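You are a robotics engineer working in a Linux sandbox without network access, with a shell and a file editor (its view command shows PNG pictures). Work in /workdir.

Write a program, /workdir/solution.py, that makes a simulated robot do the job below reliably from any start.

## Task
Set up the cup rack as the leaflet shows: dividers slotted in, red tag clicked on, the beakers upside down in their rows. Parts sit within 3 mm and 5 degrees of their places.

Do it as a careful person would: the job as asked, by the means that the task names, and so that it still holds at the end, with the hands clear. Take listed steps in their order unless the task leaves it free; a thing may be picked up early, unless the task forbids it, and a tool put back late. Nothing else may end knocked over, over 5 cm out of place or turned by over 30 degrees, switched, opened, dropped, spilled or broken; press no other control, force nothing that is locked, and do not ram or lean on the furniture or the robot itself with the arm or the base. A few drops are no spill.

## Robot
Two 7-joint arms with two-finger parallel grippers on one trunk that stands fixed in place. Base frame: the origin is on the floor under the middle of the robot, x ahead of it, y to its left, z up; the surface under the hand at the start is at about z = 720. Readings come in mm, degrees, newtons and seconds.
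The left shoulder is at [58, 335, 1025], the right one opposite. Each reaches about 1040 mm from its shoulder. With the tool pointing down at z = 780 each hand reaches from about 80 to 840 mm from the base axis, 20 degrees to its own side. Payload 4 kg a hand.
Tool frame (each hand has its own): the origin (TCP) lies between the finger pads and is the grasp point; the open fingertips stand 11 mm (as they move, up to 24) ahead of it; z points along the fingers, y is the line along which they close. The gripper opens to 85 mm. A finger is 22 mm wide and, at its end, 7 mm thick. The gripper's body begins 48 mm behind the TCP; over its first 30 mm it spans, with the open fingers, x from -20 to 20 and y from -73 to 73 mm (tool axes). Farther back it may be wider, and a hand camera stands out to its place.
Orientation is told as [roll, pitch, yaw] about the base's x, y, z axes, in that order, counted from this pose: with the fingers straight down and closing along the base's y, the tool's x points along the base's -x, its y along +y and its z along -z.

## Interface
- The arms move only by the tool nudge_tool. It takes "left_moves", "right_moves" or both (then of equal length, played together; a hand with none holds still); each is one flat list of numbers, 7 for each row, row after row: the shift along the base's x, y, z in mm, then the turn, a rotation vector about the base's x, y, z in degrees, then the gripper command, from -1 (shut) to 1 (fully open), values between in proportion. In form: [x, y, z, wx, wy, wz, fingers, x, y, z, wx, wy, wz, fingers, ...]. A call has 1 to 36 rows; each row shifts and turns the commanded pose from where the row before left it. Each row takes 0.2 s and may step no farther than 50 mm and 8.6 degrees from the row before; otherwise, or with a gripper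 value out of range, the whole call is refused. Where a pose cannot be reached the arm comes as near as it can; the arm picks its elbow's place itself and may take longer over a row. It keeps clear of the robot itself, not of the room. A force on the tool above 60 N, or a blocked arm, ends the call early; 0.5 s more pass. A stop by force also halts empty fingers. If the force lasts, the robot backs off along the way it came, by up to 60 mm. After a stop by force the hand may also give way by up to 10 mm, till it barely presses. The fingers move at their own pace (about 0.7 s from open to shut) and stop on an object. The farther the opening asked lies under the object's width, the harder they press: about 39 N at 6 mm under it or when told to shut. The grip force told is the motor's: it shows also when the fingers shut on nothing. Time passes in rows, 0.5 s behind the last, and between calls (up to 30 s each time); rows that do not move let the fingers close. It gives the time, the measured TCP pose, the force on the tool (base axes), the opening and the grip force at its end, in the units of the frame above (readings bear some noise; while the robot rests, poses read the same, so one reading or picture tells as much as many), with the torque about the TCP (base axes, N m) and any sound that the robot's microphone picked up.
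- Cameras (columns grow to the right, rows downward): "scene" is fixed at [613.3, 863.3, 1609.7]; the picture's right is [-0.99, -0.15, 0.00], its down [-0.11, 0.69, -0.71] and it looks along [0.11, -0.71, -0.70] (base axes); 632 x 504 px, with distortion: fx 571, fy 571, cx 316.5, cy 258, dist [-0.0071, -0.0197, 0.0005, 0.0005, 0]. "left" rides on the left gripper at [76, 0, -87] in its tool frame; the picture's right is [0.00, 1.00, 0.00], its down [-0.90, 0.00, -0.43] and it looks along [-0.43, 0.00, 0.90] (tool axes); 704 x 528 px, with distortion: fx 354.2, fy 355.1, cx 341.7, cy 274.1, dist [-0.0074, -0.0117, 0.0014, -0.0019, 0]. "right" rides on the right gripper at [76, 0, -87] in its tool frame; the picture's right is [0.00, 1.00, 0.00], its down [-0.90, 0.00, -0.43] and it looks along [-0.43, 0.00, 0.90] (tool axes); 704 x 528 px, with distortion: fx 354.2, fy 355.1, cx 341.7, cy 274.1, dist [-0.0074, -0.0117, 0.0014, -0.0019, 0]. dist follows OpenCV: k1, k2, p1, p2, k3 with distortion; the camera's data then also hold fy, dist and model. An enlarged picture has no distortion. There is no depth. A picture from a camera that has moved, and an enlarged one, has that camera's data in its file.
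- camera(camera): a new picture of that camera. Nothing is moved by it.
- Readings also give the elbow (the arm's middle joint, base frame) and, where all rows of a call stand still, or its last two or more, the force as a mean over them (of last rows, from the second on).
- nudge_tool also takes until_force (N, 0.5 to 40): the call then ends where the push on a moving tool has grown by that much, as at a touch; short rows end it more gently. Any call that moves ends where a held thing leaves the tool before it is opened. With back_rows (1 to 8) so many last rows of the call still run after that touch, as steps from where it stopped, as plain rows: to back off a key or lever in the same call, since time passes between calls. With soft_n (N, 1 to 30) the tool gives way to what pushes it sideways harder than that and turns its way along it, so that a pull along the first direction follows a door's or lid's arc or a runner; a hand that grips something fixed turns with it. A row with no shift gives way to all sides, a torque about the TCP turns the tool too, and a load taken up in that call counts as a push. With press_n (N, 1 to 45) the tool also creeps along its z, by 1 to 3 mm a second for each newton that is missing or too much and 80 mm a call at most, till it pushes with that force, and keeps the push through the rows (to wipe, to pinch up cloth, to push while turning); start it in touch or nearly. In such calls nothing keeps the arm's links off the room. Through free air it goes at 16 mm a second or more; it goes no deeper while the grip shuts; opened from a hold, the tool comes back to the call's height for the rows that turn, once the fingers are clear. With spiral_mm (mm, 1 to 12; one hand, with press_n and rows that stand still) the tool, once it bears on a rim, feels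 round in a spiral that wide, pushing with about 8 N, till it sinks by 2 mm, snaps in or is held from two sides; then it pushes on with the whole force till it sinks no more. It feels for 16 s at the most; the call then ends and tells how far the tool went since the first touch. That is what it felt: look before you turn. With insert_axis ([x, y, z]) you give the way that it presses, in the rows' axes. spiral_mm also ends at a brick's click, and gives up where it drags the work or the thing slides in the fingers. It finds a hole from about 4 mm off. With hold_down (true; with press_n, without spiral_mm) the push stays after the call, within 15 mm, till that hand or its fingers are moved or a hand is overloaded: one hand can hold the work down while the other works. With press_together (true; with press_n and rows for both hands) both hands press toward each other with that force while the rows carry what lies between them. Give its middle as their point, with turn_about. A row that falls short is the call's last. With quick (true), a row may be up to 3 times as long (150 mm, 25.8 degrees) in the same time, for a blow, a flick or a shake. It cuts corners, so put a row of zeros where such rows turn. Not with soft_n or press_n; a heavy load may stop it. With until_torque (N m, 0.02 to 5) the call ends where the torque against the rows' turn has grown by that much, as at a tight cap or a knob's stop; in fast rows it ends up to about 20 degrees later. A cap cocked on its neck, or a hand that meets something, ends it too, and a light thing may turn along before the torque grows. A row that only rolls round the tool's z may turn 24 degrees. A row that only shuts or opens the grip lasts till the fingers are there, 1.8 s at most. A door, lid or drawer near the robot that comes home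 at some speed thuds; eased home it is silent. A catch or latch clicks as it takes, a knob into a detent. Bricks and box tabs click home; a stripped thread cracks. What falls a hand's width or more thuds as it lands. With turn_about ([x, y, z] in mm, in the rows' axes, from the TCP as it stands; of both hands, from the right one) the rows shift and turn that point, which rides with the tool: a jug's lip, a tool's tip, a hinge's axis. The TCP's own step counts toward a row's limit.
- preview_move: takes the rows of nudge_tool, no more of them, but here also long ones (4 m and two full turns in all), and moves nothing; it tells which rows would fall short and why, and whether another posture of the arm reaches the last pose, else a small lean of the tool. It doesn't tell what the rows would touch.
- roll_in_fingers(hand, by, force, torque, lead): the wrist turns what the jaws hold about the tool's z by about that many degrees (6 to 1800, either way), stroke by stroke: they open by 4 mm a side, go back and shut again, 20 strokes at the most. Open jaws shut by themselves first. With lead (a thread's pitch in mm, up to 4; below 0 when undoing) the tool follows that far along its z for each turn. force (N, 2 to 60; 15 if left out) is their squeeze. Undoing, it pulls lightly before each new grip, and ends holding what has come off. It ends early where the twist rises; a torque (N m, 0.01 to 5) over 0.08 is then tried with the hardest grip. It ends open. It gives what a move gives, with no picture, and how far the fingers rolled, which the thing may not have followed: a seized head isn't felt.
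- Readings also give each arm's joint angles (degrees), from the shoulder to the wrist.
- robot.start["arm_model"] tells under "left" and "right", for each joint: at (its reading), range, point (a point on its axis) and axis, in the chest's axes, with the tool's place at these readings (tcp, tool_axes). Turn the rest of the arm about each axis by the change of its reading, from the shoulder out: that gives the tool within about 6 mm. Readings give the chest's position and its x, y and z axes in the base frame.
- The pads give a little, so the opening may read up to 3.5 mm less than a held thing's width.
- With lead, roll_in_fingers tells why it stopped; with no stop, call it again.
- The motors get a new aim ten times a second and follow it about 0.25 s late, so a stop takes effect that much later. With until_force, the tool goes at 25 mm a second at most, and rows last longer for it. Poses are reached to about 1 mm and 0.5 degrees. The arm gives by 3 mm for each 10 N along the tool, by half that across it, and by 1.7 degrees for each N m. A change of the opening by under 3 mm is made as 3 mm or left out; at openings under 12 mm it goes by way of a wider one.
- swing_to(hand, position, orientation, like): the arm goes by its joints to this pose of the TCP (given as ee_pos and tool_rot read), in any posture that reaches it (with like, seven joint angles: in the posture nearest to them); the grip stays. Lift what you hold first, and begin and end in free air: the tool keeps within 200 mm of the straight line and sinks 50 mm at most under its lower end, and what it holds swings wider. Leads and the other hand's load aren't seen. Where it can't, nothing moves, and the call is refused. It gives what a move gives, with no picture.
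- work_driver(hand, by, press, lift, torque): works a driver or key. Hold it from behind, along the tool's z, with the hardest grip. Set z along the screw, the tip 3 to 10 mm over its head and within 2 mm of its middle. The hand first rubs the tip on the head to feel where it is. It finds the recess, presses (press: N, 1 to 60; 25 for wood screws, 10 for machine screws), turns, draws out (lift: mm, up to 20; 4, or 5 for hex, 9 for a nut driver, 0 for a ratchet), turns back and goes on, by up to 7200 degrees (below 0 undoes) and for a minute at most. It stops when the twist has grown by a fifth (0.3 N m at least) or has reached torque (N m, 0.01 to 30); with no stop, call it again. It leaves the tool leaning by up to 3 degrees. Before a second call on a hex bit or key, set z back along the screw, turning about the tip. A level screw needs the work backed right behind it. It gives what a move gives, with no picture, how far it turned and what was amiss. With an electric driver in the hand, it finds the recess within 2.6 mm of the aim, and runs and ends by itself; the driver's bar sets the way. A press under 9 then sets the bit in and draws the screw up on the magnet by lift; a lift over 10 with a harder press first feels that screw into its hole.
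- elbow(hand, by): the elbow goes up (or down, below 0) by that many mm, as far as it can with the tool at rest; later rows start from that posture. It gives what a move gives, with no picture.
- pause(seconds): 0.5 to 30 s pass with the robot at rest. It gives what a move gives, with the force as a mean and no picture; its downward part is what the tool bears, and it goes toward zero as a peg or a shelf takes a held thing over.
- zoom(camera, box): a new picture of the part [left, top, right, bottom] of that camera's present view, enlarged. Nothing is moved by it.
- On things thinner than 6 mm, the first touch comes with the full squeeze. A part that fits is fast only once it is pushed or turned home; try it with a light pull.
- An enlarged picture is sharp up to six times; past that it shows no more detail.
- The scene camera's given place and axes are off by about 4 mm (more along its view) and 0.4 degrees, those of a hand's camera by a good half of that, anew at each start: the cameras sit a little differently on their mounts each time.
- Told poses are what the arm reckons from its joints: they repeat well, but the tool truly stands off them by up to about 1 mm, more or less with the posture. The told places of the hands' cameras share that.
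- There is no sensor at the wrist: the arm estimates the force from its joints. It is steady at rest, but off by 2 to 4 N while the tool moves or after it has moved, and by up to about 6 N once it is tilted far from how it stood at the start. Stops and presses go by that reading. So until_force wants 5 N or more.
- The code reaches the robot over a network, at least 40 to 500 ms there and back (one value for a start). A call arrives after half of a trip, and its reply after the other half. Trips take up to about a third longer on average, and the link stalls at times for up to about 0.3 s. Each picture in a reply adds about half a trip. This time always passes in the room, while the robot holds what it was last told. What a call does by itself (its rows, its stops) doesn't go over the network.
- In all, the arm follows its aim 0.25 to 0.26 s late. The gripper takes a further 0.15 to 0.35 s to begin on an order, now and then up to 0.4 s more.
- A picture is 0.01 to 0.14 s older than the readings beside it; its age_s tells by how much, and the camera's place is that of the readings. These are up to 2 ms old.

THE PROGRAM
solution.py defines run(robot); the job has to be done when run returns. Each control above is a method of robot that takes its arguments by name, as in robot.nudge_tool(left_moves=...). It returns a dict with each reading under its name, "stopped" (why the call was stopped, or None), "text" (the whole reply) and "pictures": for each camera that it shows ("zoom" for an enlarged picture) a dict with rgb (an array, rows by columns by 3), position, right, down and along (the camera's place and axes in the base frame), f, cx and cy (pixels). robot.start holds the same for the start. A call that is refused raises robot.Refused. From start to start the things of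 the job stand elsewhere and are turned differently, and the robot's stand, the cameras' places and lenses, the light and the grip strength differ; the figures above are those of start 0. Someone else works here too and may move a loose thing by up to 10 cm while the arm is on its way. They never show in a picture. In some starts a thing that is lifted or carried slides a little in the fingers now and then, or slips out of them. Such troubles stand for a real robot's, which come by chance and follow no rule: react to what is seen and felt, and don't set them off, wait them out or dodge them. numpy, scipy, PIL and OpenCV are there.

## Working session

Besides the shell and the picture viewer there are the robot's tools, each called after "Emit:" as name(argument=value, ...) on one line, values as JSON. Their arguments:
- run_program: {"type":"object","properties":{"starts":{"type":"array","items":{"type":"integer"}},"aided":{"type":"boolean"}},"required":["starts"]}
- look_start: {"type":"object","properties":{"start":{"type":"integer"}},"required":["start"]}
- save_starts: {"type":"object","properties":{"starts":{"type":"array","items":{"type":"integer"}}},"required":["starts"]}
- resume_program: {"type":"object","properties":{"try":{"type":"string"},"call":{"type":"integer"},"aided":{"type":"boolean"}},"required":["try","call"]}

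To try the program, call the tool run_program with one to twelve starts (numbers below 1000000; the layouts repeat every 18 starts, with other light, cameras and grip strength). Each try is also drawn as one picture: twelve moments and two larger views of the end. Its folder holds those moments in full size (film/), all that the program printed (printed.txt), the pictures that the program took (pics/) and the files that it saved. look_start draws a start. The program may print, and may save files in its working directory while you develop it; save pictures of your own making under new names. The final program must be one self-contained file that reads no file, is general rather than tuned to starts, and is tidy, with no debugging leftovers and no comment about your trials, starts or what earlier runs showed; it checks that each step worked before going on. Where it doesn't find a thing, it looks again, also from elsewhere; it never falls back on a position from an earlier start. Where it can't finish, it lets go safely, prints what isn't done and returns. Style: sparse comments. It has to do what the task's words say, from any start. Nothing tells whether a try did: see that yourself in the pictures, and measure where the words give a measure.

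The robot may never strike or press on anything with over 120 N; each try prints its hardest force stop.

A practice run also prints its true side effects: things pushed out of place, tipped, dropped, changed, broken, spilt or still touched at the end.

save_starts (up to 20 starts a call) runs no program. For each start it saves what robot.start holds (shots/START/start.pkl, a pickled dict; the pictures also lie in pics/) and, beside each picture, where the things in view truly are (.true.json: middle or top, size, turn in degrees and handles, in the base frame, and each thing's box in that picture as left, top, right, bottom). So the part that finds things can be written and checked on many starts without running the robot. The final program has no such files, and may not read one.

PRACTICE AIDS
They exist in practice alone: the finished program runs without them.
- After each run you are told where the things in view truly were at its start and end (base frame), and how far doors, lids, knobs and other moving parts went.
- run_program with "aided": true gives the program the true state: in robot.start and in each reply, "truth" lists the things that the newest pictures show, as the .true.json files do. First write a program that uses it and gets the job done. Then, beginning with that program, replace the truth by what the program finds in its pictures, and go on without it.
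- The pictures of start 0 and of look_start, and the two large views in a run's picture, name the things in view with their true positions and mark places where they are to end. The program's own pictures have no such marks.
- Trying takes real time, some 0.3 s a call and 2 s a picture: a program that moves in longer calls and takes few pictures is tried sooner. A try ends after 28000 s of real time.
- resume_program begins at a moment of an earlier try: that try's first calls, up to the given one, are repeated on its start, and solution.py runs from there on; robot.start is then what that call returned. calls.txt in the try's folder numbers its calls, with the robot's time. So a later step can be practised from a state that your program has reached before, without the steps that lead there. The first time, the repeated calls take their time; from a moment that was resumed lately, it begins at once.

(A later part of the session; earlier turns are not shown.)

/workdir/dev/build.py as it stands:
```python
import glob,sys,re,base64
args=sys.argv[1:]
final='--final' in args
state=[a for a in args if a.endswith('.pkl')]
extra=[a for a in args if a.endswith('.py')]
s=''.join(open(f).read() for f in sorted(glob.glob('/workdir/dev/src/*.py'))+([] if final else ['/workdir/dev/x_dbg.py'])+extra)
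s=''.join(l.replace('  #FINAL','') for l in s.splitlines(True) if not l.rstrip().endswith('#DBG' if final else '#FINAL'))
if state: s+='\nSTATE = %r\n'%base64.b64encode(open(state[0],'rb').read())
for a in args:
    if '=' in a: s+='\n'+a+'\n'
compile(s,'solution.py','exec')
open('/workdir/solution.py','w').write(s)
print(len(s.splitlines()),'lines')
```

```bash
cd /workdir && sed -n 291,560p dev/src/i_job.py; cat dev/x_dbg.py dev/x_drop.py
```

```text
        if both:
            points = part.outskirts()
            view = self.view(self.other(arm), np.vstack([points + 25 * Z, points - 50 * Z]))
            seen = self.refit_rack(view, [part.solid()], world.landmarks()) if view.shows(points).mean() > 0.25 else None
            if seen is not None:
                view.shift(rack @ inverse(seen))
                views.append(view)
        return views

    def sight_held(self, wary):
        """Measures how the part sits in the fingers, if `wary` a beaker's lean too; tells whether it is upright."""
        load, arm, part = self.load, self.load.arm, self.load.part
        part.pose, freedom, both = load.pose, np.array(HELD[part.kind]), wary or part.kind not in ROWS
        if both:
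            self.side_view(arm, part.outskirts(), arm.pose[:3, 1])
        views = self.rack_views(arm, part, both)
        if wary and part.kind in ROWS and load.held:
            pose, share = fit_lean(views, part, arm.pose[:3, 1])
            if share > 0.5 and pose[2, 2] < np.cos(np.radians(3.5)):
                load.hold.pose = inverse(pose) @ arm.pose
                return False
            views = views[:1]
        pose, share = fit_from_afar(lambda at: fit_part(views, replace(part, pose=at), freedom, (8, 5, 3, 1.5)), part.pose, 2 * freedom, 0.65)
        if part.kind not in ROWS and len(views) == 1:
            # One view tells little about the distance.
            sight = unit(part.place - views[0].eye)
            pose = frame((part.place - pose[:3, 3]) @ sight * sight) @ pose
        log("  held", show(inverse(part.pose) @ pose), f"share {share:.2f} views {len(views)}")  #DBG
        if share < 0.45 or not load.held:
            raise Trouble("it is not in the fingers as it should be")
        part.pose, load.hold.pose = pose, inverse(pose) @ arm.pose
        if part.kind in DIVIDERS and upside_down(views, part, arm.solids()):
            load.hold.pose = FLIP @ load.hold.pose
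            return False
        return True

    def press_home(self):
        """Pushes the tag harder and harder, giving way to the side, till it is heard to snap."""
        arm = self.load.arm
        start, idle = arm.aim, arm.force
        for _ in range(10):
            push = arm.force - idle
            reply = self.move(arm, [frame((*0.15 * push[:2], -3)) @ arm.aim], (1.5, 2))
            snapped = any(word in heard(reply) for word in ("snap", "click"))
            if snapped or reply["stopped"] or arm.force[2] - idle[2] > 50:
                break
        self.move(arm, [placed_at(start, arm.pose[:3, 3])], SLOW)
        return snapped

    def insert(self, goal):
        """Lowers the held part into its seat; tells whether it went home."""
        arm, kind = self.load.arm, self.load.part.kind
        target = frame(-arm.drift * (kind in ROWS)) @ goal @ self.load.hold.pose
        height = arm.aim[2, 3] - target[2, 3]
        over = raised(target, min(height, 25 if kind == "tag" else 52))
        self.reach(arm, [raised(target, height), over], LADEN)
        if kind in ROWS:
            if height > 10 and self.lower(target, 6, 8) > 15:
                return False
            self.settle(arm, target)
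            return self.lower(target, -3, 7) < 15
        self.settle(arm, over)
        height = self.lower(target, -2, 8)
        for _ in range(2):
            height = self.feel_in(target) if 8 < height < np.inf else height
        log("  height", height)  #DBG
        return height <= 8 and (self.press_home() if kind == "tag" else self.lower(target, -8, 18) < 7)

    def goals(self, seat):
        return [self.world.rack @ seat.pose @ turn for turn in alike(seat.kind)]

    def ways_to(self, seat, parts):
        goals = [(0.0, goal) for goal in self.goals(seat)]
        return [way for part in parts for way in transfers(self.world, self.arms, part, goals, holds(seat.kind))]

    def effort(self, seat, tag):
        way = None if tag.stray else plan(self.world, self.ways_to(seat, [tag]), self.arms)
        return way.cost if way else np.inf

    def ready_tag(self, seat):
        """Finds the tag, and lays it otherwise if it can't well be brought onto the tongue as it lies."""
        world = self.world
        for tries_left in (3, 2, 1, 0):
            world.loose = [p for p in world.loose if p.kind != "tag"]
            tag = self.find("tag")
            if tag is None:
                raise Absence("it was not found")
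            effort = self.effort(seat, tag)
            log("effort", effort)  #DBG
            if effort < 10 or not tries_left:
                return
            world.loose.remove(tag)
            spots = [np.array([x, y, TABLE + 6]) for x, y, _ in apply(world.rack, grid((-90, -20, 25), [-150], [0]))]
            spots = [tag.place] * (not tag.stray) + [p for p in spots if clearance(p + 10 * Z, world.solids()[1:]) > 12]
            poses = [frame(spot, (heading(world.rack[:3, 0]) + turn) * Z) @ frame(turn=90 * X) for spot in spots for turn in range(0, 360, 30)]
            efforts = [self.effort(seat, Part("tag", pose)) for pose in poses]
            world.loose.append(tag)
            log("efforts", np.reshape(efforts, (-1, 12)))  #DBG
            goals = [(efforts[k], poses[k] @ turn) for k in np.argsort(efforts)[:10] if efforts[k] < effort - 2 for turn in alike("tag")]
            if not goals:
                return
            goal = self.take_anyhow(tag, goals)
            self.drag(tag) if goal is None else self.set_down(goal)

    def free(self, part):
        """Makes room round a part that can't be gripped."""
        standing = [p for p in self.loose(ROWS) if not p.stray and close_to(p.place, [part.place], 100)]
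        if part.kind in ROWS and standing:
            nearest = min(standing, key=lambda p: np.linalg.norm(p.place - part.place))
            self.fill(next(s for s in self.world.seats if s.kind == nearest.kind and not s.filled), [nearest])
        else:
            self.drag(part)

    def candidates(self, seat):
        """The parts that may go into the seat; those that are in the way or astray come first."""
        if seat.kind == "tag":
            self.ready_tag(seat)
        parts = sorted(self.loose([seat.kind]), key=lambda p: np.linalg.norm(local(self.world.rack @ seat.pose, p.place)))
        if not parts:
            raise Absence("it was not found")
        return [p for p in parts if self.in_rack(p.place)][:1] or [p for p in parts if p.stray] or parts

    def fetch(self, seat, parts):
        """Brings one of the parts over the seat; gives the pose that it is to have there."""
        goal = self.take(self.ways_to(seat, parts))
        if goal is not None:
            return goal
        if seat.kind == "tag":
            raise Trouble("no arm can bring it there")
        parts[0].stray = True
        if all(self.take_anyhow(part, [(0.0, part.pose)]) is None for part in parts if part.stray):
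            self.free(parts[0])
            raise Trouble("it had to be freed first")
        return self.carry(self.goals(seat), regrip=True)

    def fill(self, seat, parts):
        world = self.world
        inside = inverse(world.rack) @ self.fetch(seat, parts)
        wary = self.load.part.stray
        for _ in range(4 if seat.kind in ROWS else 3):
            arm, part, over = self.load.arm, self.load.part, self.load.arm.aim
            part.stray, arm.hanging = False, 2 * part.half[2]
            if not self.sight_held(wary):
                inside = inverse(world.rack) @ self.carry(self.goals(seat), regrip=False)
            elif self.insert(world.rack @ inside):
                break
            else:
                self.reach(arm, [raised(arm.aim, over[2, 3] - arm.aim[2, 3])], (10, 2))
                wary = True
        else:
            raise Trouble("it does not go in")
        self.release()
        self.mark(seat.kind, apply(world.rack, inside[:3, 3]))
        views = self.rack_views(arm, Part(seat.kind, world.rack @ inside), seat.kind not in ROWS)
        if not self.confirm(seat, views):
            raise Trouble("it is not to be seen in its place")
        if seat.kind in ROWS:
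            # A hand misses in much the same way each time.
            arm.drift += 0.3 * np.clip(world.rack[:3, :3] @ (seat.seen - seat.pose[:3, 3]), -2, 2) * [1, 1, 0]

    def confirm(self, seat, views):
        """Tells whether the views show the seat's part there; a beaker that stands too far off is loose again."""
        part = Part(seat.kind, self.world.rack @ seat.pose)
        seat.filled = False
        pose, share = fit_part(views, part, SEATED[seat.kind], (6, 4, 2), [] if seat.kind in ROWS else self.world.solids())
        log("seated", seat.name, show(inverse(part.pose) @ pose), f"share {share:.2f}")  #DBG
        there = share > 0.5 and (part.outskirts(pose) - part.outskirts())[:, 2].max() < 6
        seat.seen = local(self.world.rack, pose[:3, 3]) if there and seat.kind in ROWS else None
        if seat.seen is not None and not close_to(pose[:3, 3], [part.place], seat.play):
            self.world.loose.append(Part(seat.kind, pose))
            seat.play = min(seat.play + 0.15, 2.6)
        else:
            seat.filled = there
        return there

    def survey_rack(self):
        """A view of the rack from above, in which it is measured anew."""
        view = self.look_down(self.world.rack[:3, 3] + 50 * Z)
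        rack = view and self.refit_rack(view)
        if rack is None:
            return self.locate_rack(self.world.rack[:3, 3])
        self.world.rack = rack
        self.note_patches(view)
        return view

    def recover(self, seat):
        """Frees the hands and takes stock of the rack and of the parts that are due."""
        self.clear_hands()
        self.world.loose = [p for p in self.world.loose if not self.in_rack(p.place) and p.kind != "tag"]
        view = self.survey_rack()
        if seat.kind == "tag":
            return
        kinds = ROWS if seat.kind in ROWS else DIVIDERS
        self.note(self.look_down(self.stores[kinds]), kinds)
        self.note(view, kinds)
        for kind in sorted(kinds, key=lambda k: k != seat.kind):
            while self.missing([kind]) > 0 and self.find(kind):
                pass

    def complete(self, seat):
        """Fills the seat, taking stock anew after whatever goes wrong."""
        troubled, patience = False, 14
        troubled = not seat.filled and globals().pop("RECOVER", False)  #DBG
        while patience > 0 and not seat.filled:
            try:
                if troubled:
                    self.recover(seat)
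                self.fill(seat, self.candidates(seat))
                troubled, patience = False, patience - 1
            except Exception as trouble:
                print(f"{seat.name}: {trouble}")
                if not isinstance(trouble, Trouble): import traceback; log(traceback.format_exc()); print("Traceback")  #DBG
                log(f"TROUBLE {seat.name}: {trouble}")  #DBG
                checkpoint(self, "trouble")  #DBG
                troubled, patience = True, patience - getattr(trouble, "weight", 1)
        if not seat.filled:
            raise Trouble(f"the {seat.name} could not be put in")

    def assemble(self):
        """Fills the seats in their order, and in the end sets right the beakers that were nudged."""
        for seat in self.world.seats:
            if not seat.filled: checkpoint(self)  #DBG
            self.complete(seat)
            if globals().get("UNTIL") == seat.name: return  #DBG
        checkpoint(self)  #DBG
        for _ in range(3):
            view = self.survey_rack()
            beakers = [s for s in self.world.seats if s.filled and s.kind in ROWS]
            for seat in beakers:
                if view.shows(apply(self.world.rack @ seat.pose, ring_edges(seat.kind).points)).mean() > 0.5:
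                    self.confirm(seat, [view])
            if all(seat.filled for seat in beakers):
                return
            for seat in beakers:
                self.complete(seat)

    def withdraw(self):
        self.clear_hands()
        for arm in self.arms:
            self.rest(arm)


def run(robot):
    job = Job(robot)  #FINAL
    job = begin(robot)  #DBG
    try:
        if job.world.rack is None:  #DBG
            job.take_stock()  #DBG
        job.take_stock()  #FINAL
        job.assemble()
        audit(job)  #DBG
    except Exception as trouble:
        print(f"stopped: {trouble}")
        import traceback; log(traceback.format_exc()); print("Traceback")  #DBG
    try:
        job.withdraw()
    except Trouble as trouble:
        print(f"the hands may not be clear: {trouble}")
    undone = [seat.name for seat in job.world.seats if not seat.filled]
    print("not done: " + ", ".join(undone) if undone else "the rack is set up")

import pickle as _pk, copy as _cp
def _plain(o):
    if isinstance(o, (list, tuple)): return type(o)(map(_plain, o))
    if isinstance(o, dict): return {k: _plain(v) for k, v in o.items()}
    if isinstance(o, ConvexHull): return {'__hull': o.points}
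    if type(o).__name__ in ('Part', 'Seat', 'Solid', 'World', 'Arm', 'View', 'Job'):
        return {'__c': type(o).__name__, 'd': {k: _plain(v) for k, v in o.__dict__.items() if k not in ('robot', 'rgb', 'layers')}}
    return o
def _rich(o):
    if isinstance(o, (list, tuple)): return type(o)(map(_rich, o))
    if isinstance(o, dict):
        if '__hull' in o: return ConvexHull(o['__hull'])
        if '__c' in o:
            x = object.__new__(globals()[o['__c']]); x.__dict__.update(_rich(o['d'])); return x
        return {k: _rich(v) for k, v in o.items()}
    return o
def checkpoint(job, name='state'):
    d = _plain(job); load = d['d']['load']
    d['d']['load'] = load and dict(arm=job.arms.index(load.arm), part=_plain(load.part), hold=load.hold.__dict__, origin=load.origin, path=load.path)
    d['d']['troubled'] = name != 'state'
    _pk.dump(d, open(f'{name}_{job.calls:03d}.pkl', 'wb')); log(f'CHECKPOINT {job.calls}')
_fit, _fits = fit, [0]
def fit(sight, pose, freedom, reaches, level=False, slack=0.0):
    out, share = _fit(sight, pose, freedom, reaches, level, slack)
    if _fits[0]: return out, share
    for view, edges in sight(out):
        if getattr(view, 'n', None) is None or not len(edges.points): continue
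        if not hasattr(view, 'im'): view.im = np.ascontiguousarray(view.rgb[..., ::-1]).astype(np.uint8)
        for u, v in view.project(apply(out, edges.points)):
            cv2.circle(view.im, (int(u * 16), int(v * 16)), 9, (0, 255, 255) if edges.layer != 'log' else (0, 0, 255), -1, cv2.LINE_AA, 4)
        cv2.imwrite(f'fit_{view.n:03d}.jpg', view.im, [cv2.IMWRITE_JPEG_QUALITY, 92])
    return out, share
_afar = fit_from_afar
def fit_from_afar(fit_from, pose, spread, enough):
    _fits[0] += 1
    out = _afar(fit_from, pose, spread, enough)
    _fits[0] -= 1
    fit_from(out[0])
    return out
def begin(robot):
    if globals().get('STATE'):
        import base64
        job = _rich(_pk.loads(base64.b64decode(STATE))); job.robot = robot
        for a in job.arms:
            a.read(robot.start); a.__dict__.setdefault('drift', np.zeros(3)); a.__dict__.setdefault('calibrated', bool(a.camera_error.any()))
            if apart(a.aim, a.pose)[0] > 8: a.aim, a.opening = a.pose, a.width
        if job.load:
            l = job.load; job.load = Load(job.arms[l['arm']], l['part'], Hold(**l['hold']), l['origin'], l['path'])
        if getattr(job, 'troubled', False): globals()['RECOVER'] = True
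        job.calls = 0; job.__dict__.setdefault('breakage', False); job.__dict__.setdefault('last', {k: v[-1] for k, v in job.hints.items() if v}); job.__dict__.setdefault('stands', [p.place for p in job.world.loose if not p.stray])
        return job
    return Job(robot)
_refit = Job.refit_rack
def refit_rack(self, view, screens=(), landmarks=()):
    _fits[0] += 1
    pose = _refit(self, view, screens, landmarks)
    _fits[0] -= 1
    if pose is not None: fit_rack(view, pose, [p.solid() for p in self.world.loose + self.world.seated()] + list(screens))
    return pose
Job.refit_rack = refit_rack

def audit(job):
    """true errors, in aided runs"""
    w = job.world
    if "truth" not in job.robot.start or globals().get("UNTIL"): return
    view = job.look_down(w.rack[:3, 3] + 60 * Z)
    arm = min(job.arms, key=lambda a: np.linalg.norm(apply(a.pose, CAMERA) - view.eye))
    rack = job.refit_rack(view)
    truth = {}
    for x in (-70, 70):
        pts = apply(w.rack, grid((x - 50, x + 50), (-90, 90), [80]))
        px = view.project(pts)
        r = job.call("zoom", camera=arm.side, box=[int(v) for v in np.r_[np.maximum(px.min(0), 0), np.minimum(px.max(0), view.size - 1)]])
        t = r.get("truth") or []
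        for k in (t.get("things", []) if isinstance(t, dict) else t): truth[tuple(k["centre"])] = k
    div = [np.array(c) for c, k in truth.items() if "divider" in k["name"]]
    if len(div) == 5:
        true = frame((*np.mean(div, 0)[:2], TABLE), heading(w.rack[:3, 0]) * Z)
        out = []
        for s in w.seats[6:]:
            p, share = fit_part([view], Part(s.kind, rack @ s.pose), SEATED[s.kind], (6, 4, 2))
            mine = local(rack @ s.pose, p[:3, 3])[:2]
            c = min((local(true @ s.pose, c) for c, k in truth.items() if "beaker" in k["name"]), key=np.linalg.norm)
            out.append(f"{np.linalg.norm(c):.1f}")
            log("audit", s.name, "true", c, "mine", mine)
        log("TRUE", " ".join(out))


# artificial slips: DROPS maps a seat name to the share of the carry at which the part is let go
_reach, _fill = Hands.reach, Job.fill
def fill(self, seat, parts):
    self.seat_name = seat.name
    return _fill(self, seat, parts)
def reach(self, arm, poses, pace=FREE, opening=None, **options):
    name = getattr(self, 'seat_name', None)
    if self.load and self.load.path and poses[0] is self.load.path[0] and name in DROPS:
        poses = self.load.path
        share = DROPS.pop(name)
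        if share is None: share = np.random.default_rng(int(abs(self.robot.start['left_ee_pos'][0]) * 10) + self.calls).uniform(0, 3)
        k = min(int(share), 2)
        stop = between(([arm.aim] + poses)[k], poses[k], share - k)
        _reach(self, arm, poses[:k] + [stop], pace)
        log('DROP', name, share, show(self.load.pose))
        squeeze = arm.opening
        self.move(arm, [arm.aim], opening=arm.width + 12)
        self.move(arm, [arm.aim], opening=squeeze)
        raise Trouble('artificial drop')
    return _reach(self, arm, poses, pace, opening, **options)
Hands.reach, Job.fill = reach, fill
```

```bash
cd /workdir && python3 dev/build.py && cp -r dev/src dev/src_047
```

```text
2509 lines
```

Emit:
run_program(starts=[406,408,409,410], aided=true)

```text
start 406: the program ran to its end; ended at 934 s after 407 calls; force stops 0; side effects: none; picture: runs/047_start406/film.png
truly, at the start (base frame, mm): cup rack middle [717.0, -116.0, 747.0], turned -90.0 degrees; long divider middle [731.0, 269.0, 747.0], turned 179.0 degrees; long divider middle [731.0, 231.0, 747.0], turned 179.0 degrees; short divider middle [766.0, 190.0, 747.0], turned 179.0 degrees; short divider middle [766.0, 150.0, 747.0], turned 179.0 degrees; short divider middle [765.0, 110.0, 747.0], turned 179.0 degrees; espresso beaker middle [617.0, -406.0, 763.0], turned 0.0 degrees; espresso beaker middle [617.0, -332.0, 763.0], turned 0.0 degrees; espresso beaker middle [763.0, -480.0, 763.0], turned 0.0 degrees; espresso beaker middle [617.0, -480.0, 763.0], turned 0.0 degrees; espresso beaker middle [836.0, -406.0, 763.0], turned 0.0 degrees; espresso beaker middle [836.0, -332.0, 763.0], turned 0.0 degrees; espresso beaker middle [763.0, -406.0,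 763.0], turned 0.0 degrees; espresso beaker middle [763.0, -332.0, 763.0], turned 0.0 degrees; espresso beaker middle [690.0, -406.0, 763.0], turned 0.0 degrees; espresso beaker middle [690.0, -332.0, 763.0], turned 0.0 degrees
truly, at the end (base frame, mm): cup rack middle [710.0, -114.0, 747.0], turned -88.0 degrees; long divider middle [684.0, -115.0, 749.0], turned 92.0 degrees; long divider middle [753.0, -113.0, 749.0], turned -88.0 degrees; short divider middle [717.0, -45.0, 749.0], turned -178.0 degrees; short divider middle [719.0, -114.0, 749.0], turned -178.0 degrees; short divider middle [721.0, -183.0, 749.0], turned -178.0 degrees; espresso beaker middle [650.0, -150.0, 765.0], turned 32.0 degrees; espresso beaker middle [648.0, -11.0, 765.0], turned 31.0 degrees; espresso beaker middle [650.0, -82.0, 765.0], turned 47.0 degrees; espresso beaker middle [654.0, -220.0, 765.0], turned 1.0 degrees; espresso beaker middle [722.0, -217.0, 765.0], turned 16.0 degrees; espresso beaker middle [721.0, -148.0, 765.0], turned 17.0 degrees; espresso beaker middle [716.0, -10.0, 765.0], turned 31.0 degrees; espresso beaker middle [719.0, -79.0, 765.0], turned 32.0 degrees; espresso beaker middle [785.0, -7.0, 765.0], turned 30.0 degrees; espresso beaker middle [787.0, -77.0, 765.0], turned 31.0 degrees
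the rack is set up

start 408: the program ran to its end; ended at 1083 s after 349 calls; force stops 0; side effects: rack long0 on the floor; rack cross0 on the floor; rack cross1 on the floor; rack cross2 on the floor; rack tag on the floor; rack tray1 on the floor; picture: runs/047_start408/film.png
truly, at the start (base frame, mm): 
truly, at the end (base frame, mm): 
back long divider: the left hand did not arrive (out of reach)
back long divider: the left hand did not arrive (out of reach)
back long divider: the left hand did not arrive (stopped in row 4 (left hand): the force on the tool changed by as much as was asked; the commanded pose now lies on the row's line, as far along as the tool got)
front long divider: it was not found
front long divider: it was not found
front long divider: it was not found
stopped: the front long divider could not be put in
Traceback
not done: front long divider, right short divider, middle short divider, left short divider, red tag, brown beaker 1, brown beaker 2, brown beaker 3, brown beaker 4, green beaker 1, green beaker 2, green beaker 3, green beaker 4, white beaker 1, white beaker 2, white beaker 3, white beaker 4

start 409: the program ran to its end; ended at 758 s after 416 calls; force stops 0; side effects: none; picture: runs/047_start409/film.png
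truly, at the start (base frame, mm): 
truly, at the end (base frame, mm): cup rack middle [678.0, -3.0, 747.0], turned -88.0 degrees; long divider middle [652.0, -3.0, 749.0], turned 92.0 degrees; long divider middle [721.0, -1.0, 749.0], turned 92.0 degrees; short divider middle [685.0, 67.0, 749.0], turned -179.0 degrees; short divider middle [687.0, -3.0, 749.0], turned -178.0 degrees; short divider middle [688.0, -72.0, 749.0], turned -178.0 degrees; espresso beaker middle [618.0, -38.0, 765.0], turned 39.0 degrees; espresso beaker middle [614.0, 100.0, 765.0], turned 18.0 degrees; espresso beaker middle [616.0, 30.0, 765.0], turned 38.0 degrees; espresso beaker middle [620.0, -108.0, 765.0], turned 37.0 degrees; espresso beaker middle [689.0, -106.0, 765.0], turned 68.0 degrees; espresso beaker middle [686.0, -37.0, 765.0], turned 22.0 degrees; espresso beaker middle [686.0, 32.0, 765.0], turned 68.0 degrees; espresso beaker middle [683.0, 100.0, 765.0], turned 52.0 degrees; espresso beaker middle [756.0, -34.0, 765.0], turned 38.0 degrees; espresso beaker middle [755.0, 34.0, 765.0], turned 53.0 degrees
white beaker 3: the right hand did not arrive (stopped in row 3 (right hand): the held thing left the tool; the commanded pose is now the measured one)
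the rack is set up

start 410: the program ran to its end; ended at 790 s after 393 calls; force stops 0; side effects: none; picture: runs/047_start410/film.png
truly, at the start (base frame, mm): cup rack middle [713.0, -55.0, 747.0], turned -91.0 degrees; long divider middle [727.0, 306.0, 747.0], turned 180.0 degrees; long divider middle [727.0, 268.0, 747.0], turned 180.0 degrees; short divider middle [763.0, 228.0, 747.0], turned 180.0 degrees; short divider middle [763.0, 188.0, 747.0], turned 180.0 degrees; short divider middle [763.0, 148.0, 747.0], turned 180.0 degrees; espresso beaker middle [617.0, -356.0, 763.0], turned 0.0 degrees; espresso beaker middle [617.0, -282.0, 763.0], turned 0.0 degrees; espresso beaker middle [763.0, -430.0, 763.0], turned 0.0 degrees; espresso beaker middle [617.0, -430.0, 763.0], turned 0.0 degrees; espresso beaker middle [836.0, -356.0, 763.0], turned 0.0 degrees; espresso beaker middle [836.0, -282.0, 763.0], turned 0.0 degrees; espresso beaker middle [763.0, -356.0, 763.0], turned 0.0 degrees; espresso beaker middle [763.0, -282.0, 763.0], turned 0.0 degrees; espresso beaker middle [690.0, -356.0, 763.0], turned 0.0 degrees; espresso beaker middle [690.0, -282.0, 763.0], turned 0.0 degrees
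truly, at the end (base frame, mm): cup rack middle [713.0, -55.0, 747.0], turned -91.0 degrees; long divider middle [687.0, -55.0, 749.0], turned 89.0 degrees; long divider middle [756.0, -56.0, 749.0], turned 89.0 degrees; short divider middle [722.0, 14.0, 749.0], turned 179.0 degrees; short divider middle [721.0, -55.0, 749.0], turned 179.0 degrees; short divider middle [719.0, -125.0, 749.0], turned 179.0 degrees; espresso beaker middle [653.0, -88.0, 765.0], turned 29.0 degrees; espresso beaker middle [655.0, 50.0, 765.0], turned 28.0 degrees; espresso beaker middle [654.0, -20.0, 765.0], turned 44.0 degrees; espresso beaker middle [651.0, -156.0, 765.0], turned -1.0 degrees; espresso beaker middle [721.0, -158.0, 765.0], turned 59.0 degrees; espresso beaker middle [721.0, -88.0, 765.0], turned 27.0 degrees; espresso beaker middle [723.0, -20.0, 765.0], turned 29.0 degrees; espresso beaker middle [722.0, 48.0, 765.0], turned 44.0 degrees; espresso beaker middle [790.0, -90.0, 765.0], turned 44.0 degrees; espresso beaker middle [792.0, 48.0, 765.0], turned 29.0 degrees
the rack is set up
```

View /workdir/runs/047_start408/film.png

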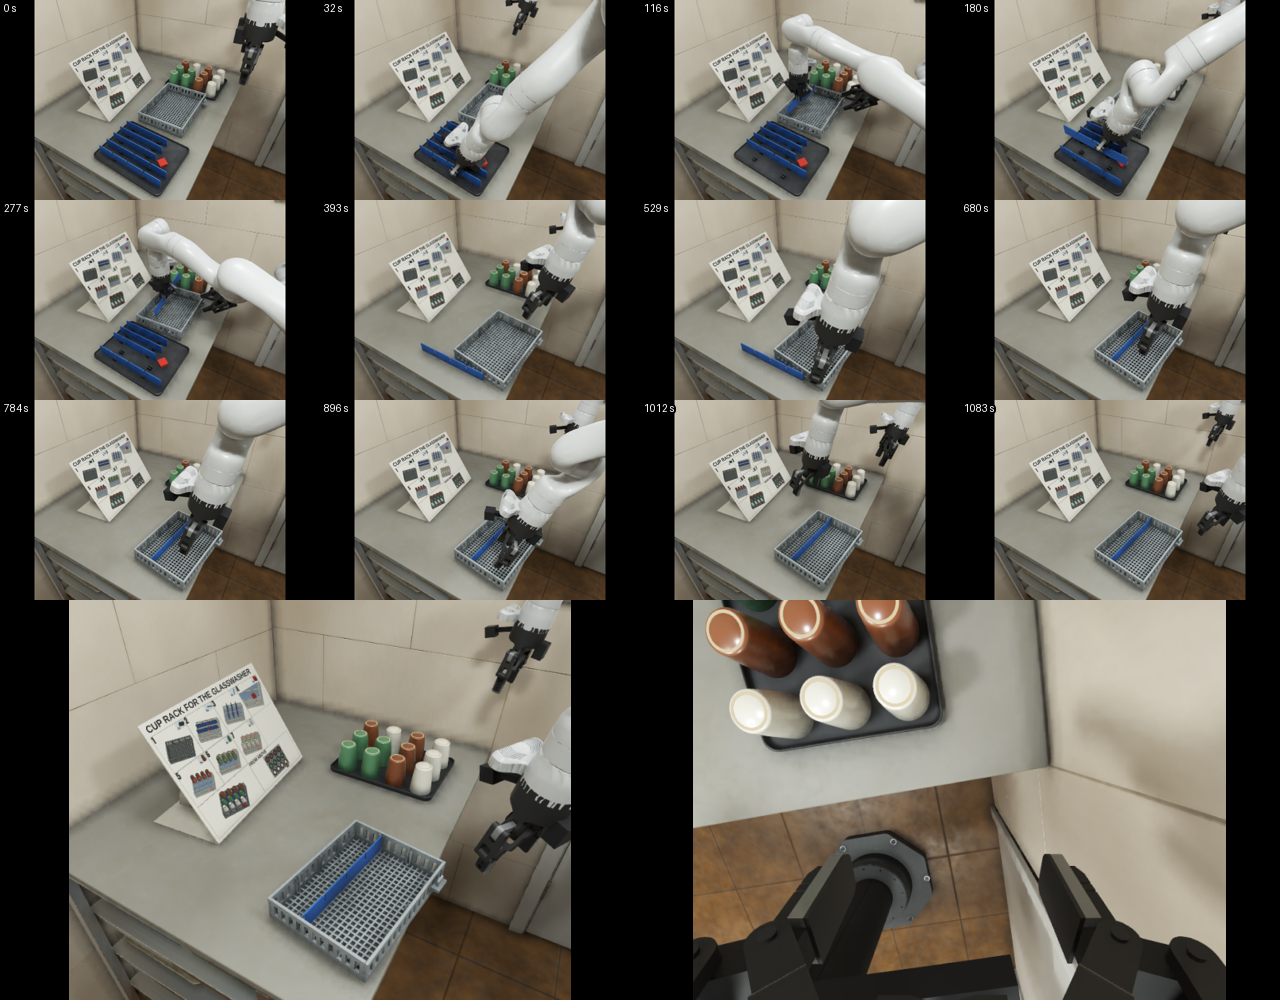

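```bash
cd /workdir && ls runs/047_start408 | head -30; head -90 runs/047_start408/log.txt | cut -c1-330
```

```text
calls.txt
film
film.png
fit_003.jpg
fit_006.jpg
fit_008.jpg
fit_010.jpg
fit_018.jpg
fit_019.jpg
fit_025.jpg
fit_026.jpg
fit_032.jpg
fit_033.jpg
fit_044.jpg
fit_046.jpg
fit_048.jpg
fit_056.jpg
fit_057.jpg
fit_064.jpg
fit_065.jpg
fit_086.jpg
fit_090.jpg
fit_092.jpg
fit_170.jpg
fit_178.jpg
fit_179.jpg
fit_188.jpg
fit_189.jpg
fit_191.jpg
fit_193.jpg
  pads 0.9765625 [-3.   0.4  3.9]
  pads 0.9609375 [ 2.2  1.4 -0.3]
  #2 7.6 move right 22 rows to [ 740.4 -272.7 1036.7] off [ 0.7  0.1 -1.3] 0.14 w 85.1 F [-1.  -2.5 -0.7] q [  1.  44. -10.  45.   8.  77.  -3.]   
  tray [725.3, -305.44, 720.0] ypr [178.52, 0.0, 0.0] [725.68, -305.57, 719.81] ypr [178.47, 0.0, -0.0] 0.9583333333333334
noted [('brown', 687, -379, 762), ('brown', 689, -304, 763), ('brown', 691, -230, 765), ('brown', 833, -382, 763), ('green', 762, -306, 762), ('green', 764, -232, 762), ('green', 835, -308, 764), ('green', 837, -234, 762), ('white', 614, -377, 762), ('white', 616, -303, 763), ('white', 617, -228, 762), ('white', 760, -381, 762)]
  #5 15.6 move left 22 rows to [ 684.5  269.4 1024.7] off [-0.7 -0.8  0.6] 0.23 w 85.1 F [-1.5 -0.6 -1.7] q [ 15.  35.  18.  64. -12.  68.   8.]   
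  divider shares [np.float64(0.94), np.float64(0.96), np.float64(1.0), np.float64(0.97), np.float64(1.0)]
  tray [716.13, 275.5, 720.0] ypr [177.03, 0.0, 0.0] [715.98, 272.54, 719.21] ypr [176.94, 0.0, -0.0] 0.7869822485207101
noted [('long', 717, 317, 747), ('long', 719, 355, 747), ('short', 749, 234, 747), ('short', 747, 194, 747), ('short', 751, 275, 747)]
  #7 19.2 move left 7 rows to [ 685.3    8.9 1030.7] off [-1.  -1.2  0.9] 0.34 w 85.1 F [-0.7  1.1 -1.2] q [31. 48. 12. 38. -9. 80.  4.]   
rack [726.42, -17.17, 718.73] ypr [-89.85, -0.09, 0.21]
CHECKPOINT 8
  #9 25.7 move left 16 rows to [674.5 357.2 847.7] off [-0.7  0.3  1.6] 0.31 w 20.0 F [-1.9  0.2 -1.7] q [  0.  39.   7.  97. -20.  21.  24.]   
take long left cost 6.4 [719.28, 354.88, 746.67] ypr [-2.97, -0.0, -0.0] -> [719.33, 354.72, 746.72] ypr [-3.0, -0.0, -0.0] share 1.00 hold [-44.85, 0.0, 22.85] ypr [0.0, -25.0, 180.0] 3
  #11 27.9 move left 2 rows to [674.5 357.1 799.6] off [-1.1 -0.3  1.5] 0.33 w 20.0 F [-0.7 -0.2 -0.8] q [ -2.  44.   4.  99. -21.  14.  26.]   
  #12 30.2 move left 7 rows to [675.4 357.3 769.6] off [-1.1 -0.9  1.5] 0.33 w 20.0 F [-1.7 -0.1  0.4] q [ -3.  47.   2.  99. -21.  10.  27.] {'until_force': 8}  
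  #13 31.7 move left 1 rows to [675.4 357.3 769.6] off [-1.3 -0.6  1.3] 0.26 w 3.2 F [-1.5  0.6  0.2] q [ -3.  47.   2.  99. -21.  10.  27.]   
  gripped at 31.7
  #14 33.5 move left 4 rows to [674.5 357.1 784.6] off [-0.7 -0.5  2. ] 0.26 w 3.2 F [-1.3  0.  -2.8] q [ -2.  45.   2.  99. -21.  12.  26.] {'until_force': 25}  
  #15 35.0 move left 3 rows to [674.5 357.1 840.9] off [-1.  -0.4  2.4] 0.33 w 2.8 F [-1.2 -0.1 -3.2] q [  1.  39.   7.  97. -22.  20.  25.]   
  #16 40.4 move left 22 rows to [760.6  27.9 840.8] off [-0.8 -1.8  2.1] 0.31 w 2.8 F [-0.7  2.   1.1] q [ 11.  75. -19.  19.  -6.  80.  75.]   
  side view (array([580.7,  -2.7, 849.7]), np.float64(4.6)) now False 12.5
  #17 46.0 move right 21 rows to [580.7  -2.7 849.7] off [1.  1.6 0.1] 0.27 w 85.1 F [ 2.2 -2.  -1.8] q [ 59.  52.  26. 126. -10. -53. -21.]   
  rack [725.8, -17.27, 718.94] ypr [-89.86, -0.11, -0.08] share 0.71
  rack [725.99, -16.56, 719.96] ypr [-90.1, 0.46, 0.21] share 0.66
  held [-1.66, 0.15, -0.9] ypr [-0.43, -1.2, 0.64] share 0.95 views 2
  notches 5.3 -1.8
  #20 53.5 move left 2 rows to [759.7  26.5 825.4] off [-0.5 -0.5  2.5] 0.35 w 2.8 F [-1.1  1.3 -1.3] q [ 12.  77. -18.  17.  -5.  81.  74.]   
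  #21 54.6 move left 1 rows to [760.1  26.9 825.4] off [-0.7 -0.8  1.8] 0.28 w 2.8 F [-1.9  0.8 -1. ] q [ 12.  77. -18.  16.  -5.  81.  74.]   
  #22 57.7 move left 11 rows to [760.1  26.9 771.4] off [ 0.9  1.3 16.6] 0.72 w 2.8 F [-2.2  3.2  1.4] q [ 11.  79. -19.  19.  -6.  76.  76.] {'until_force': 8} stopped in row 11 (left hand): the force on the tool changed by as much as was asked; the commanded pose now lies on the row's line, as far along as the tool got 
  #23 66.1 move left 1 rows to [761.   28.2 788. ] off [-0.1  4.1 -0.9] 0.47 w 2.8 F [-0.6 -0.1  0.4] q [ 11.  79. -19.  19.  -6.  77.  77.] {'press_n': 12, 'spiral_mm': 3, 'insert_axis': [0.0, 0.0, -1.0]} stopped in row 1 (left hand): it sank and bears again, or is held from two sides; the commanded pose is now the measured one
  height inf
  #24 68.2 move left 6 rows to [760.9  32.3 840.8] off [-0.1  0.3 -0.3] 0.00 w 2.8 F [-0.9  1.1 -1.2] q [ 11.  77. -19.  14.  -6.  84.  75.]   
  side view (array([581.4,   5.1, 846.6]), np.float64(3.2)) now True 2.2
  rack [725.94, -13.93, 718.92] ypr [-89.58, -0.1, -0.11] share 0.70
  rack [726.66, -13.21, 719.97] ypr [-89.66, 0.45, 0.23] share 0.64
  held [0.34, -0.46, 7.36] ypr [0.42, -9.32, 0.15] share 0.98 views 2
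  notches 8.2 -1.9
  #27 90.8 move left 7 rows to [760.5  26.8 824.9] off [-2.6  1.4 -0.5] 2.62 w 2.8 F [-1.5  0.9  0.2] q [ 17.  82.   0.   1. -16.  92.  72.]   
  #28 92.7 move left 2 rows to [760.5  26.8 824.9] off [-4.   1.6 -0.7] 1.59 w 2.8 F [-0.7  0.1 -0.6] q [ 17.  82.   2.   2. -17.  92.  71.]   
  #29 94.8 move left 11 rows to [760.5  26.8 770.9] off [-3.3  1.5 44.8] 1.08 w 2.8 F [-0.7  0.4  0.2] q [ 18.  82.  10.   2. -25.  91.  71.] {'until_force': 8} stopped in row 5 (left hand): the force on the tool changed by as much as was asked; the commanded pose now lies on the row's line, as far along as the tool got 
  #30 98.9 move left 1 rows to [757.2  28.3 815.7] off [11.1 29.2 -9.9] 9.23 w 3.2 F [-1.6  2.   1.5] q [ 19.  82.  15.   2. -20.  91.  70.] {'press_n': 12, 'spiral_mm': 3, 'insert_axis': [0.0, 0.0, -1.0]} stopped in row 1 (left hand): it sank and bears again, or is held from two sides; the commanded pose is now the measured one
  height inf
  #31 101.1 move left 4 rows to [768.3  57.5 840.8] off [-2.1  0.6 -1.6] 0.45 w 2.8 F [-1.5 -0.8 -2.9] q [ 19.  79.  22.   2. -28.  93.  69.]   
  side view (array([602.2, -23.2, 841.5]), np.float64(3.7)) now True 2.6
  rack [726.46, -7.8, 719.46] ypr [-89.68, -0.18, 0.23] share 0.63
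  rack [727.29, -8.54, 720.05] ypr [-89.59, 0.18, 0.02] share 0.63
  held [-0.08, -0.14, -0.99] ypr [0.29, 2.32, -0.07] share 0.98 views 2
  notches 4.8 -1.9
  #34 131.4 move left 4 rows to [761.1  33.9 824.9] off [ 0.5  8.  14.7] 3.42 w 2.8 F [-0.9  1.3 -1. ] q [ 18.  80.  30.   2. -43.  93.  72.]   
TROUBLE back long divider: the left hand did not arrive (out of reach)
CHECKPOINT 34
  #35 137.3 move right 20 rows to [ 500.4 -412.9  980. ] off [ 0.5  2.4 -2.1] 0.18 w 85.1 F [ 0.7 -1.1  0.4] q [-15.  16.  -6. 101.   2.  52.  -2.]   
  #36 143.5 move left 26 rows to [674.5 357.1 840.9] off [-0.8  2.   0.5] 0.33 w 2.8 F [-1.7  0.  -1. ] q [ 21.  45.  41.  98. -63.  34.  58.]   
  #37 146.6 move left 4 rows to [678.1 357.5 796.2] off [-0.8  1.8 -0.7] 0.17 w 2.8 F [-2.  -0.6 -0.1] q [ 20.  53.  43.  89. -58.  43.  50.] {'until_force': 10}  
  #38 148.5 move left 6 rows to [678.1 357.5 769.2] off [-0.5  1.4 15.4] 0.13 w 2.8 F [-1.4 -0.2  0.5] q [ 20.  54.  42.  89. -58.  42.  50.] {'until_force': 7} stopped in row 5 (left hand): the force on the tool changed by as much as was asked; the commanded pose now lies on the row's line, as far along as the tool got 
  #39 153.2 move left 1 rows to [677.6 358.9 784.6] off [ -2.5  -1.4 -13.8] 0.65 w 2.8 F [-2.2  0.4  1.1] q [ 19.  54.  40.  91. -60.  39.  52.] {'press_n': 12, 'spiral_mm': 3, 'insert_axis': [0.0, 0.0, -1.0]} stopped in row 1 (left hand): it sank and bears again, or is held from two sides; the commanded pose is now the measured
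  #40 154.6 move left 1 rows to [675.1 357.5 770.8] off [ 0.4  0.1 -0.1] 0.00 w 20.0 F [-2.1  0.7 -0.2] q [ 19.  54.  40.  91. -60.  39.  52.]   
  #41 156.1 move left 3 rows to [675.1 357.7 800.8] off [ 0.5 -0.5  0. ] 0.10 w 20.0 F [-2.1  1.2 -0.9] q [ 20.  52.  42.  90. -57.  42.  49.]   
  #42 157.4 move left 2 rows to [675.1 357.7 847.8] off [ 0.4 -0.5 -0.4] 0.00 w 20.0 F [-0.7  1.  -0.3] q [ 22.  48.  46.  88. -52.  47.  45.]   
  #43 160.9 move left 12 rows to [ 680.4   15.9 1036.2] off [ 0.7 -0.  -0. ] 0.26 w 85.1 F [-2.   0.6 -1.4] q [ 42.  50.  48.  41. -39.  85.  15.]   
  rack [727.14, -9.36, 718.89] ypr [-89.56, -0.1, 0.09] share 0.77
  #45 166.4 move left 6 rows to [ 685.3  279.7 1024.7] off [-0.1 -0.2  0.2] 0.49 w 85.1 F [-2.1  1.7 -1. ] q [ 30.  41.  54.  65. -38.  75.  24.]   
  divider shares [np.float64(0.67), np.float64(0.96), np.float64(0.94), np.float64(0.96), np.float64(1.0)]
noted [('long', 718, 316, 747), ('long', 718, 354, 747), ('short', 748, 194, 747), ('short', 749, 234, 747), ('short', 752, 274, 747)]
  divider shares []
noted []
  #47 170.3 move left 6 rows to [672.8 318.6 847.7] off [-0.3  1.  -0.4] 0.26 w 20.5 F [-2.1  0.4 -1.2] q [ 25.  43.  40.  98. -60.  32.  52.]   
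take long left cost 5.8 [717.56, 316.39, 746.95] ypr [-2.85, 0.0, 0.0] -> [717.55, 316.34, 746.99] ypr [-2.82, 0.0, 0.0] share 1.00 hold [-44.85, 0.0, 22.85] ypr [0.0, -25.0, 180.0] 3
  #49 172.3 move left 2 rows to [672.8 318.5 799.8] off [ 0.2  1.5 -0.1] 0.24 w 20.5 F [-1.4  0.7  0.3] q [ 21.  47.  34. 100. -68.  26.  60.]   
  #50 174.6 move left 7 rows to [672.6 317.4 769.8] off [0.1 0.2 0.1] 0.21 w 20.5 F [-0.7  0.2 -0.1] q [ 19.  50.  29. 100. -73.  22.  65.] {'until_force': 8}  
  #51 176.4 move left 1 rows to [672.6 317.4 769.8] off [ 0.3  0.8 -0.2] 0.12 w 2.8 F [-1.   2.7 -0.8] q [ 19.  50.  29. 100. -73.  22.  65.]   
  gripped at 176.4
  #52 178.2 move left 4 rows to [672.8 318.5 784.8] off [-0.2  0.4 -0. ] 0.29 w 2.8 F [-1.5  0.3 -3.8] q [ 21.  49.  32. 100. -71.  25.  63.] {'until_force': 25}  
  #53 179.7 move left 3 rows to [672.8 318.5 840.9] off [0.3 0.2 0.7] 0.30 w 2.8 F [-1.  -1.2 -1.6] q [ 25.  44.  40.  98. -61.  32.  52.]   
  #54 184.8 move left 21 rows to [761.2  35.8 840.8] off [-0.2  0.1 -0.5] 0.17 w 2.8 F [-1.3  3.4 -1. ] q [ 16.  74.  19.  21. -43.  83.  82.]   
  side view (array([582.1,   7.7, 848.7]), np.float64(4.5)) now False 8.8
  #55 190.6 move right 18 rows to [582.1   7.7 848.7] off [-0.5  1.3 -1.2] 0.46 w 85.1 F [ 0.2 -1.3 -2.6] q [ 64.  53.  31. 125. -10. -51. -26.]   
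  rack [726.63, -9.05, 719.06] ypr [-89.55, -0.09, -0.04] share 0.70
  rack [726.87, -8.28, 720.01] ypr [-89.74, 0.53, 0.19] share 0.65
  held [-0.04, -0.33, -0.0] ypr [-0.16, -0.78, 0.65] share 0.99 views 2
  notches 5.4 -1.8
  #58 197.8 move left 2 rows to [760.9  35.  823.9] off [ 0.  -0.1  0.9] 0.32 w 2.8 F [-3.4  1.9 -0.2] q [ 16.  76.  19.  18. -43.  84.  81.]   
  #59 200.7 move left 11 rows to [760.9  35.  769.9] off [ 0.3  1.4 16. ] 0.60 w 3.2 F [-1.2  3.2  2.1] q [ 16.  78.  18.  21. -43.  79.  84.] {'until_force': 8} stopped in row 10 (left hand): the force on the tool changed by as much as was asked; the commanded pose now lies on the row's line, as far along as the tool got 
  #60 218.2 move left 1 rows to [761.2  36.4 785.9] off [-1.3  1.8 -0.2] 1.66 w 3.2 F [-2.7 -5.2  9.7] q [ 16.  76.  16.  26. -41.  76.  84.] {'press_n': 12, 'spiral_mm': 3, 'insert_axis': [0.0, 0.0, -1.0]}  
  #61 235.3 move left 1 rows to [759.9  38.2 785.7] off [ 4.3  2.6 -0.3] 1.70 w 3.2 F [-6.1  7.9  7.7] q [ 16.  76.  15.  25. -39.  76.  82.] {'press_n': 12, 'spiral_mm': 3, 'insert_axis': [0.0, 0.0, -1.0]}  
  height inf
  #62 237.4 move left 6 rows to [764.2  40.8 840.8] off [-0.9 -3.2 -5.9] 0.35 w 2.8 F [-1.2  0.2 -1.7] q [ 15.  74.  15.  20. -38.  82.  79.]   
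  #63 238.7 move left 2 rows to [764.2  40.8 840.8] off [ 0.4 -0.3  0.8] 0.14 w 2.8 F [-1.   0.1 -1.5] q [ 15.  74.  15.  20. -38.  82.  78.]   
  side view (array([587.7,  13.3, 848.7]), np.float64(3.2)) now True 2.2
```

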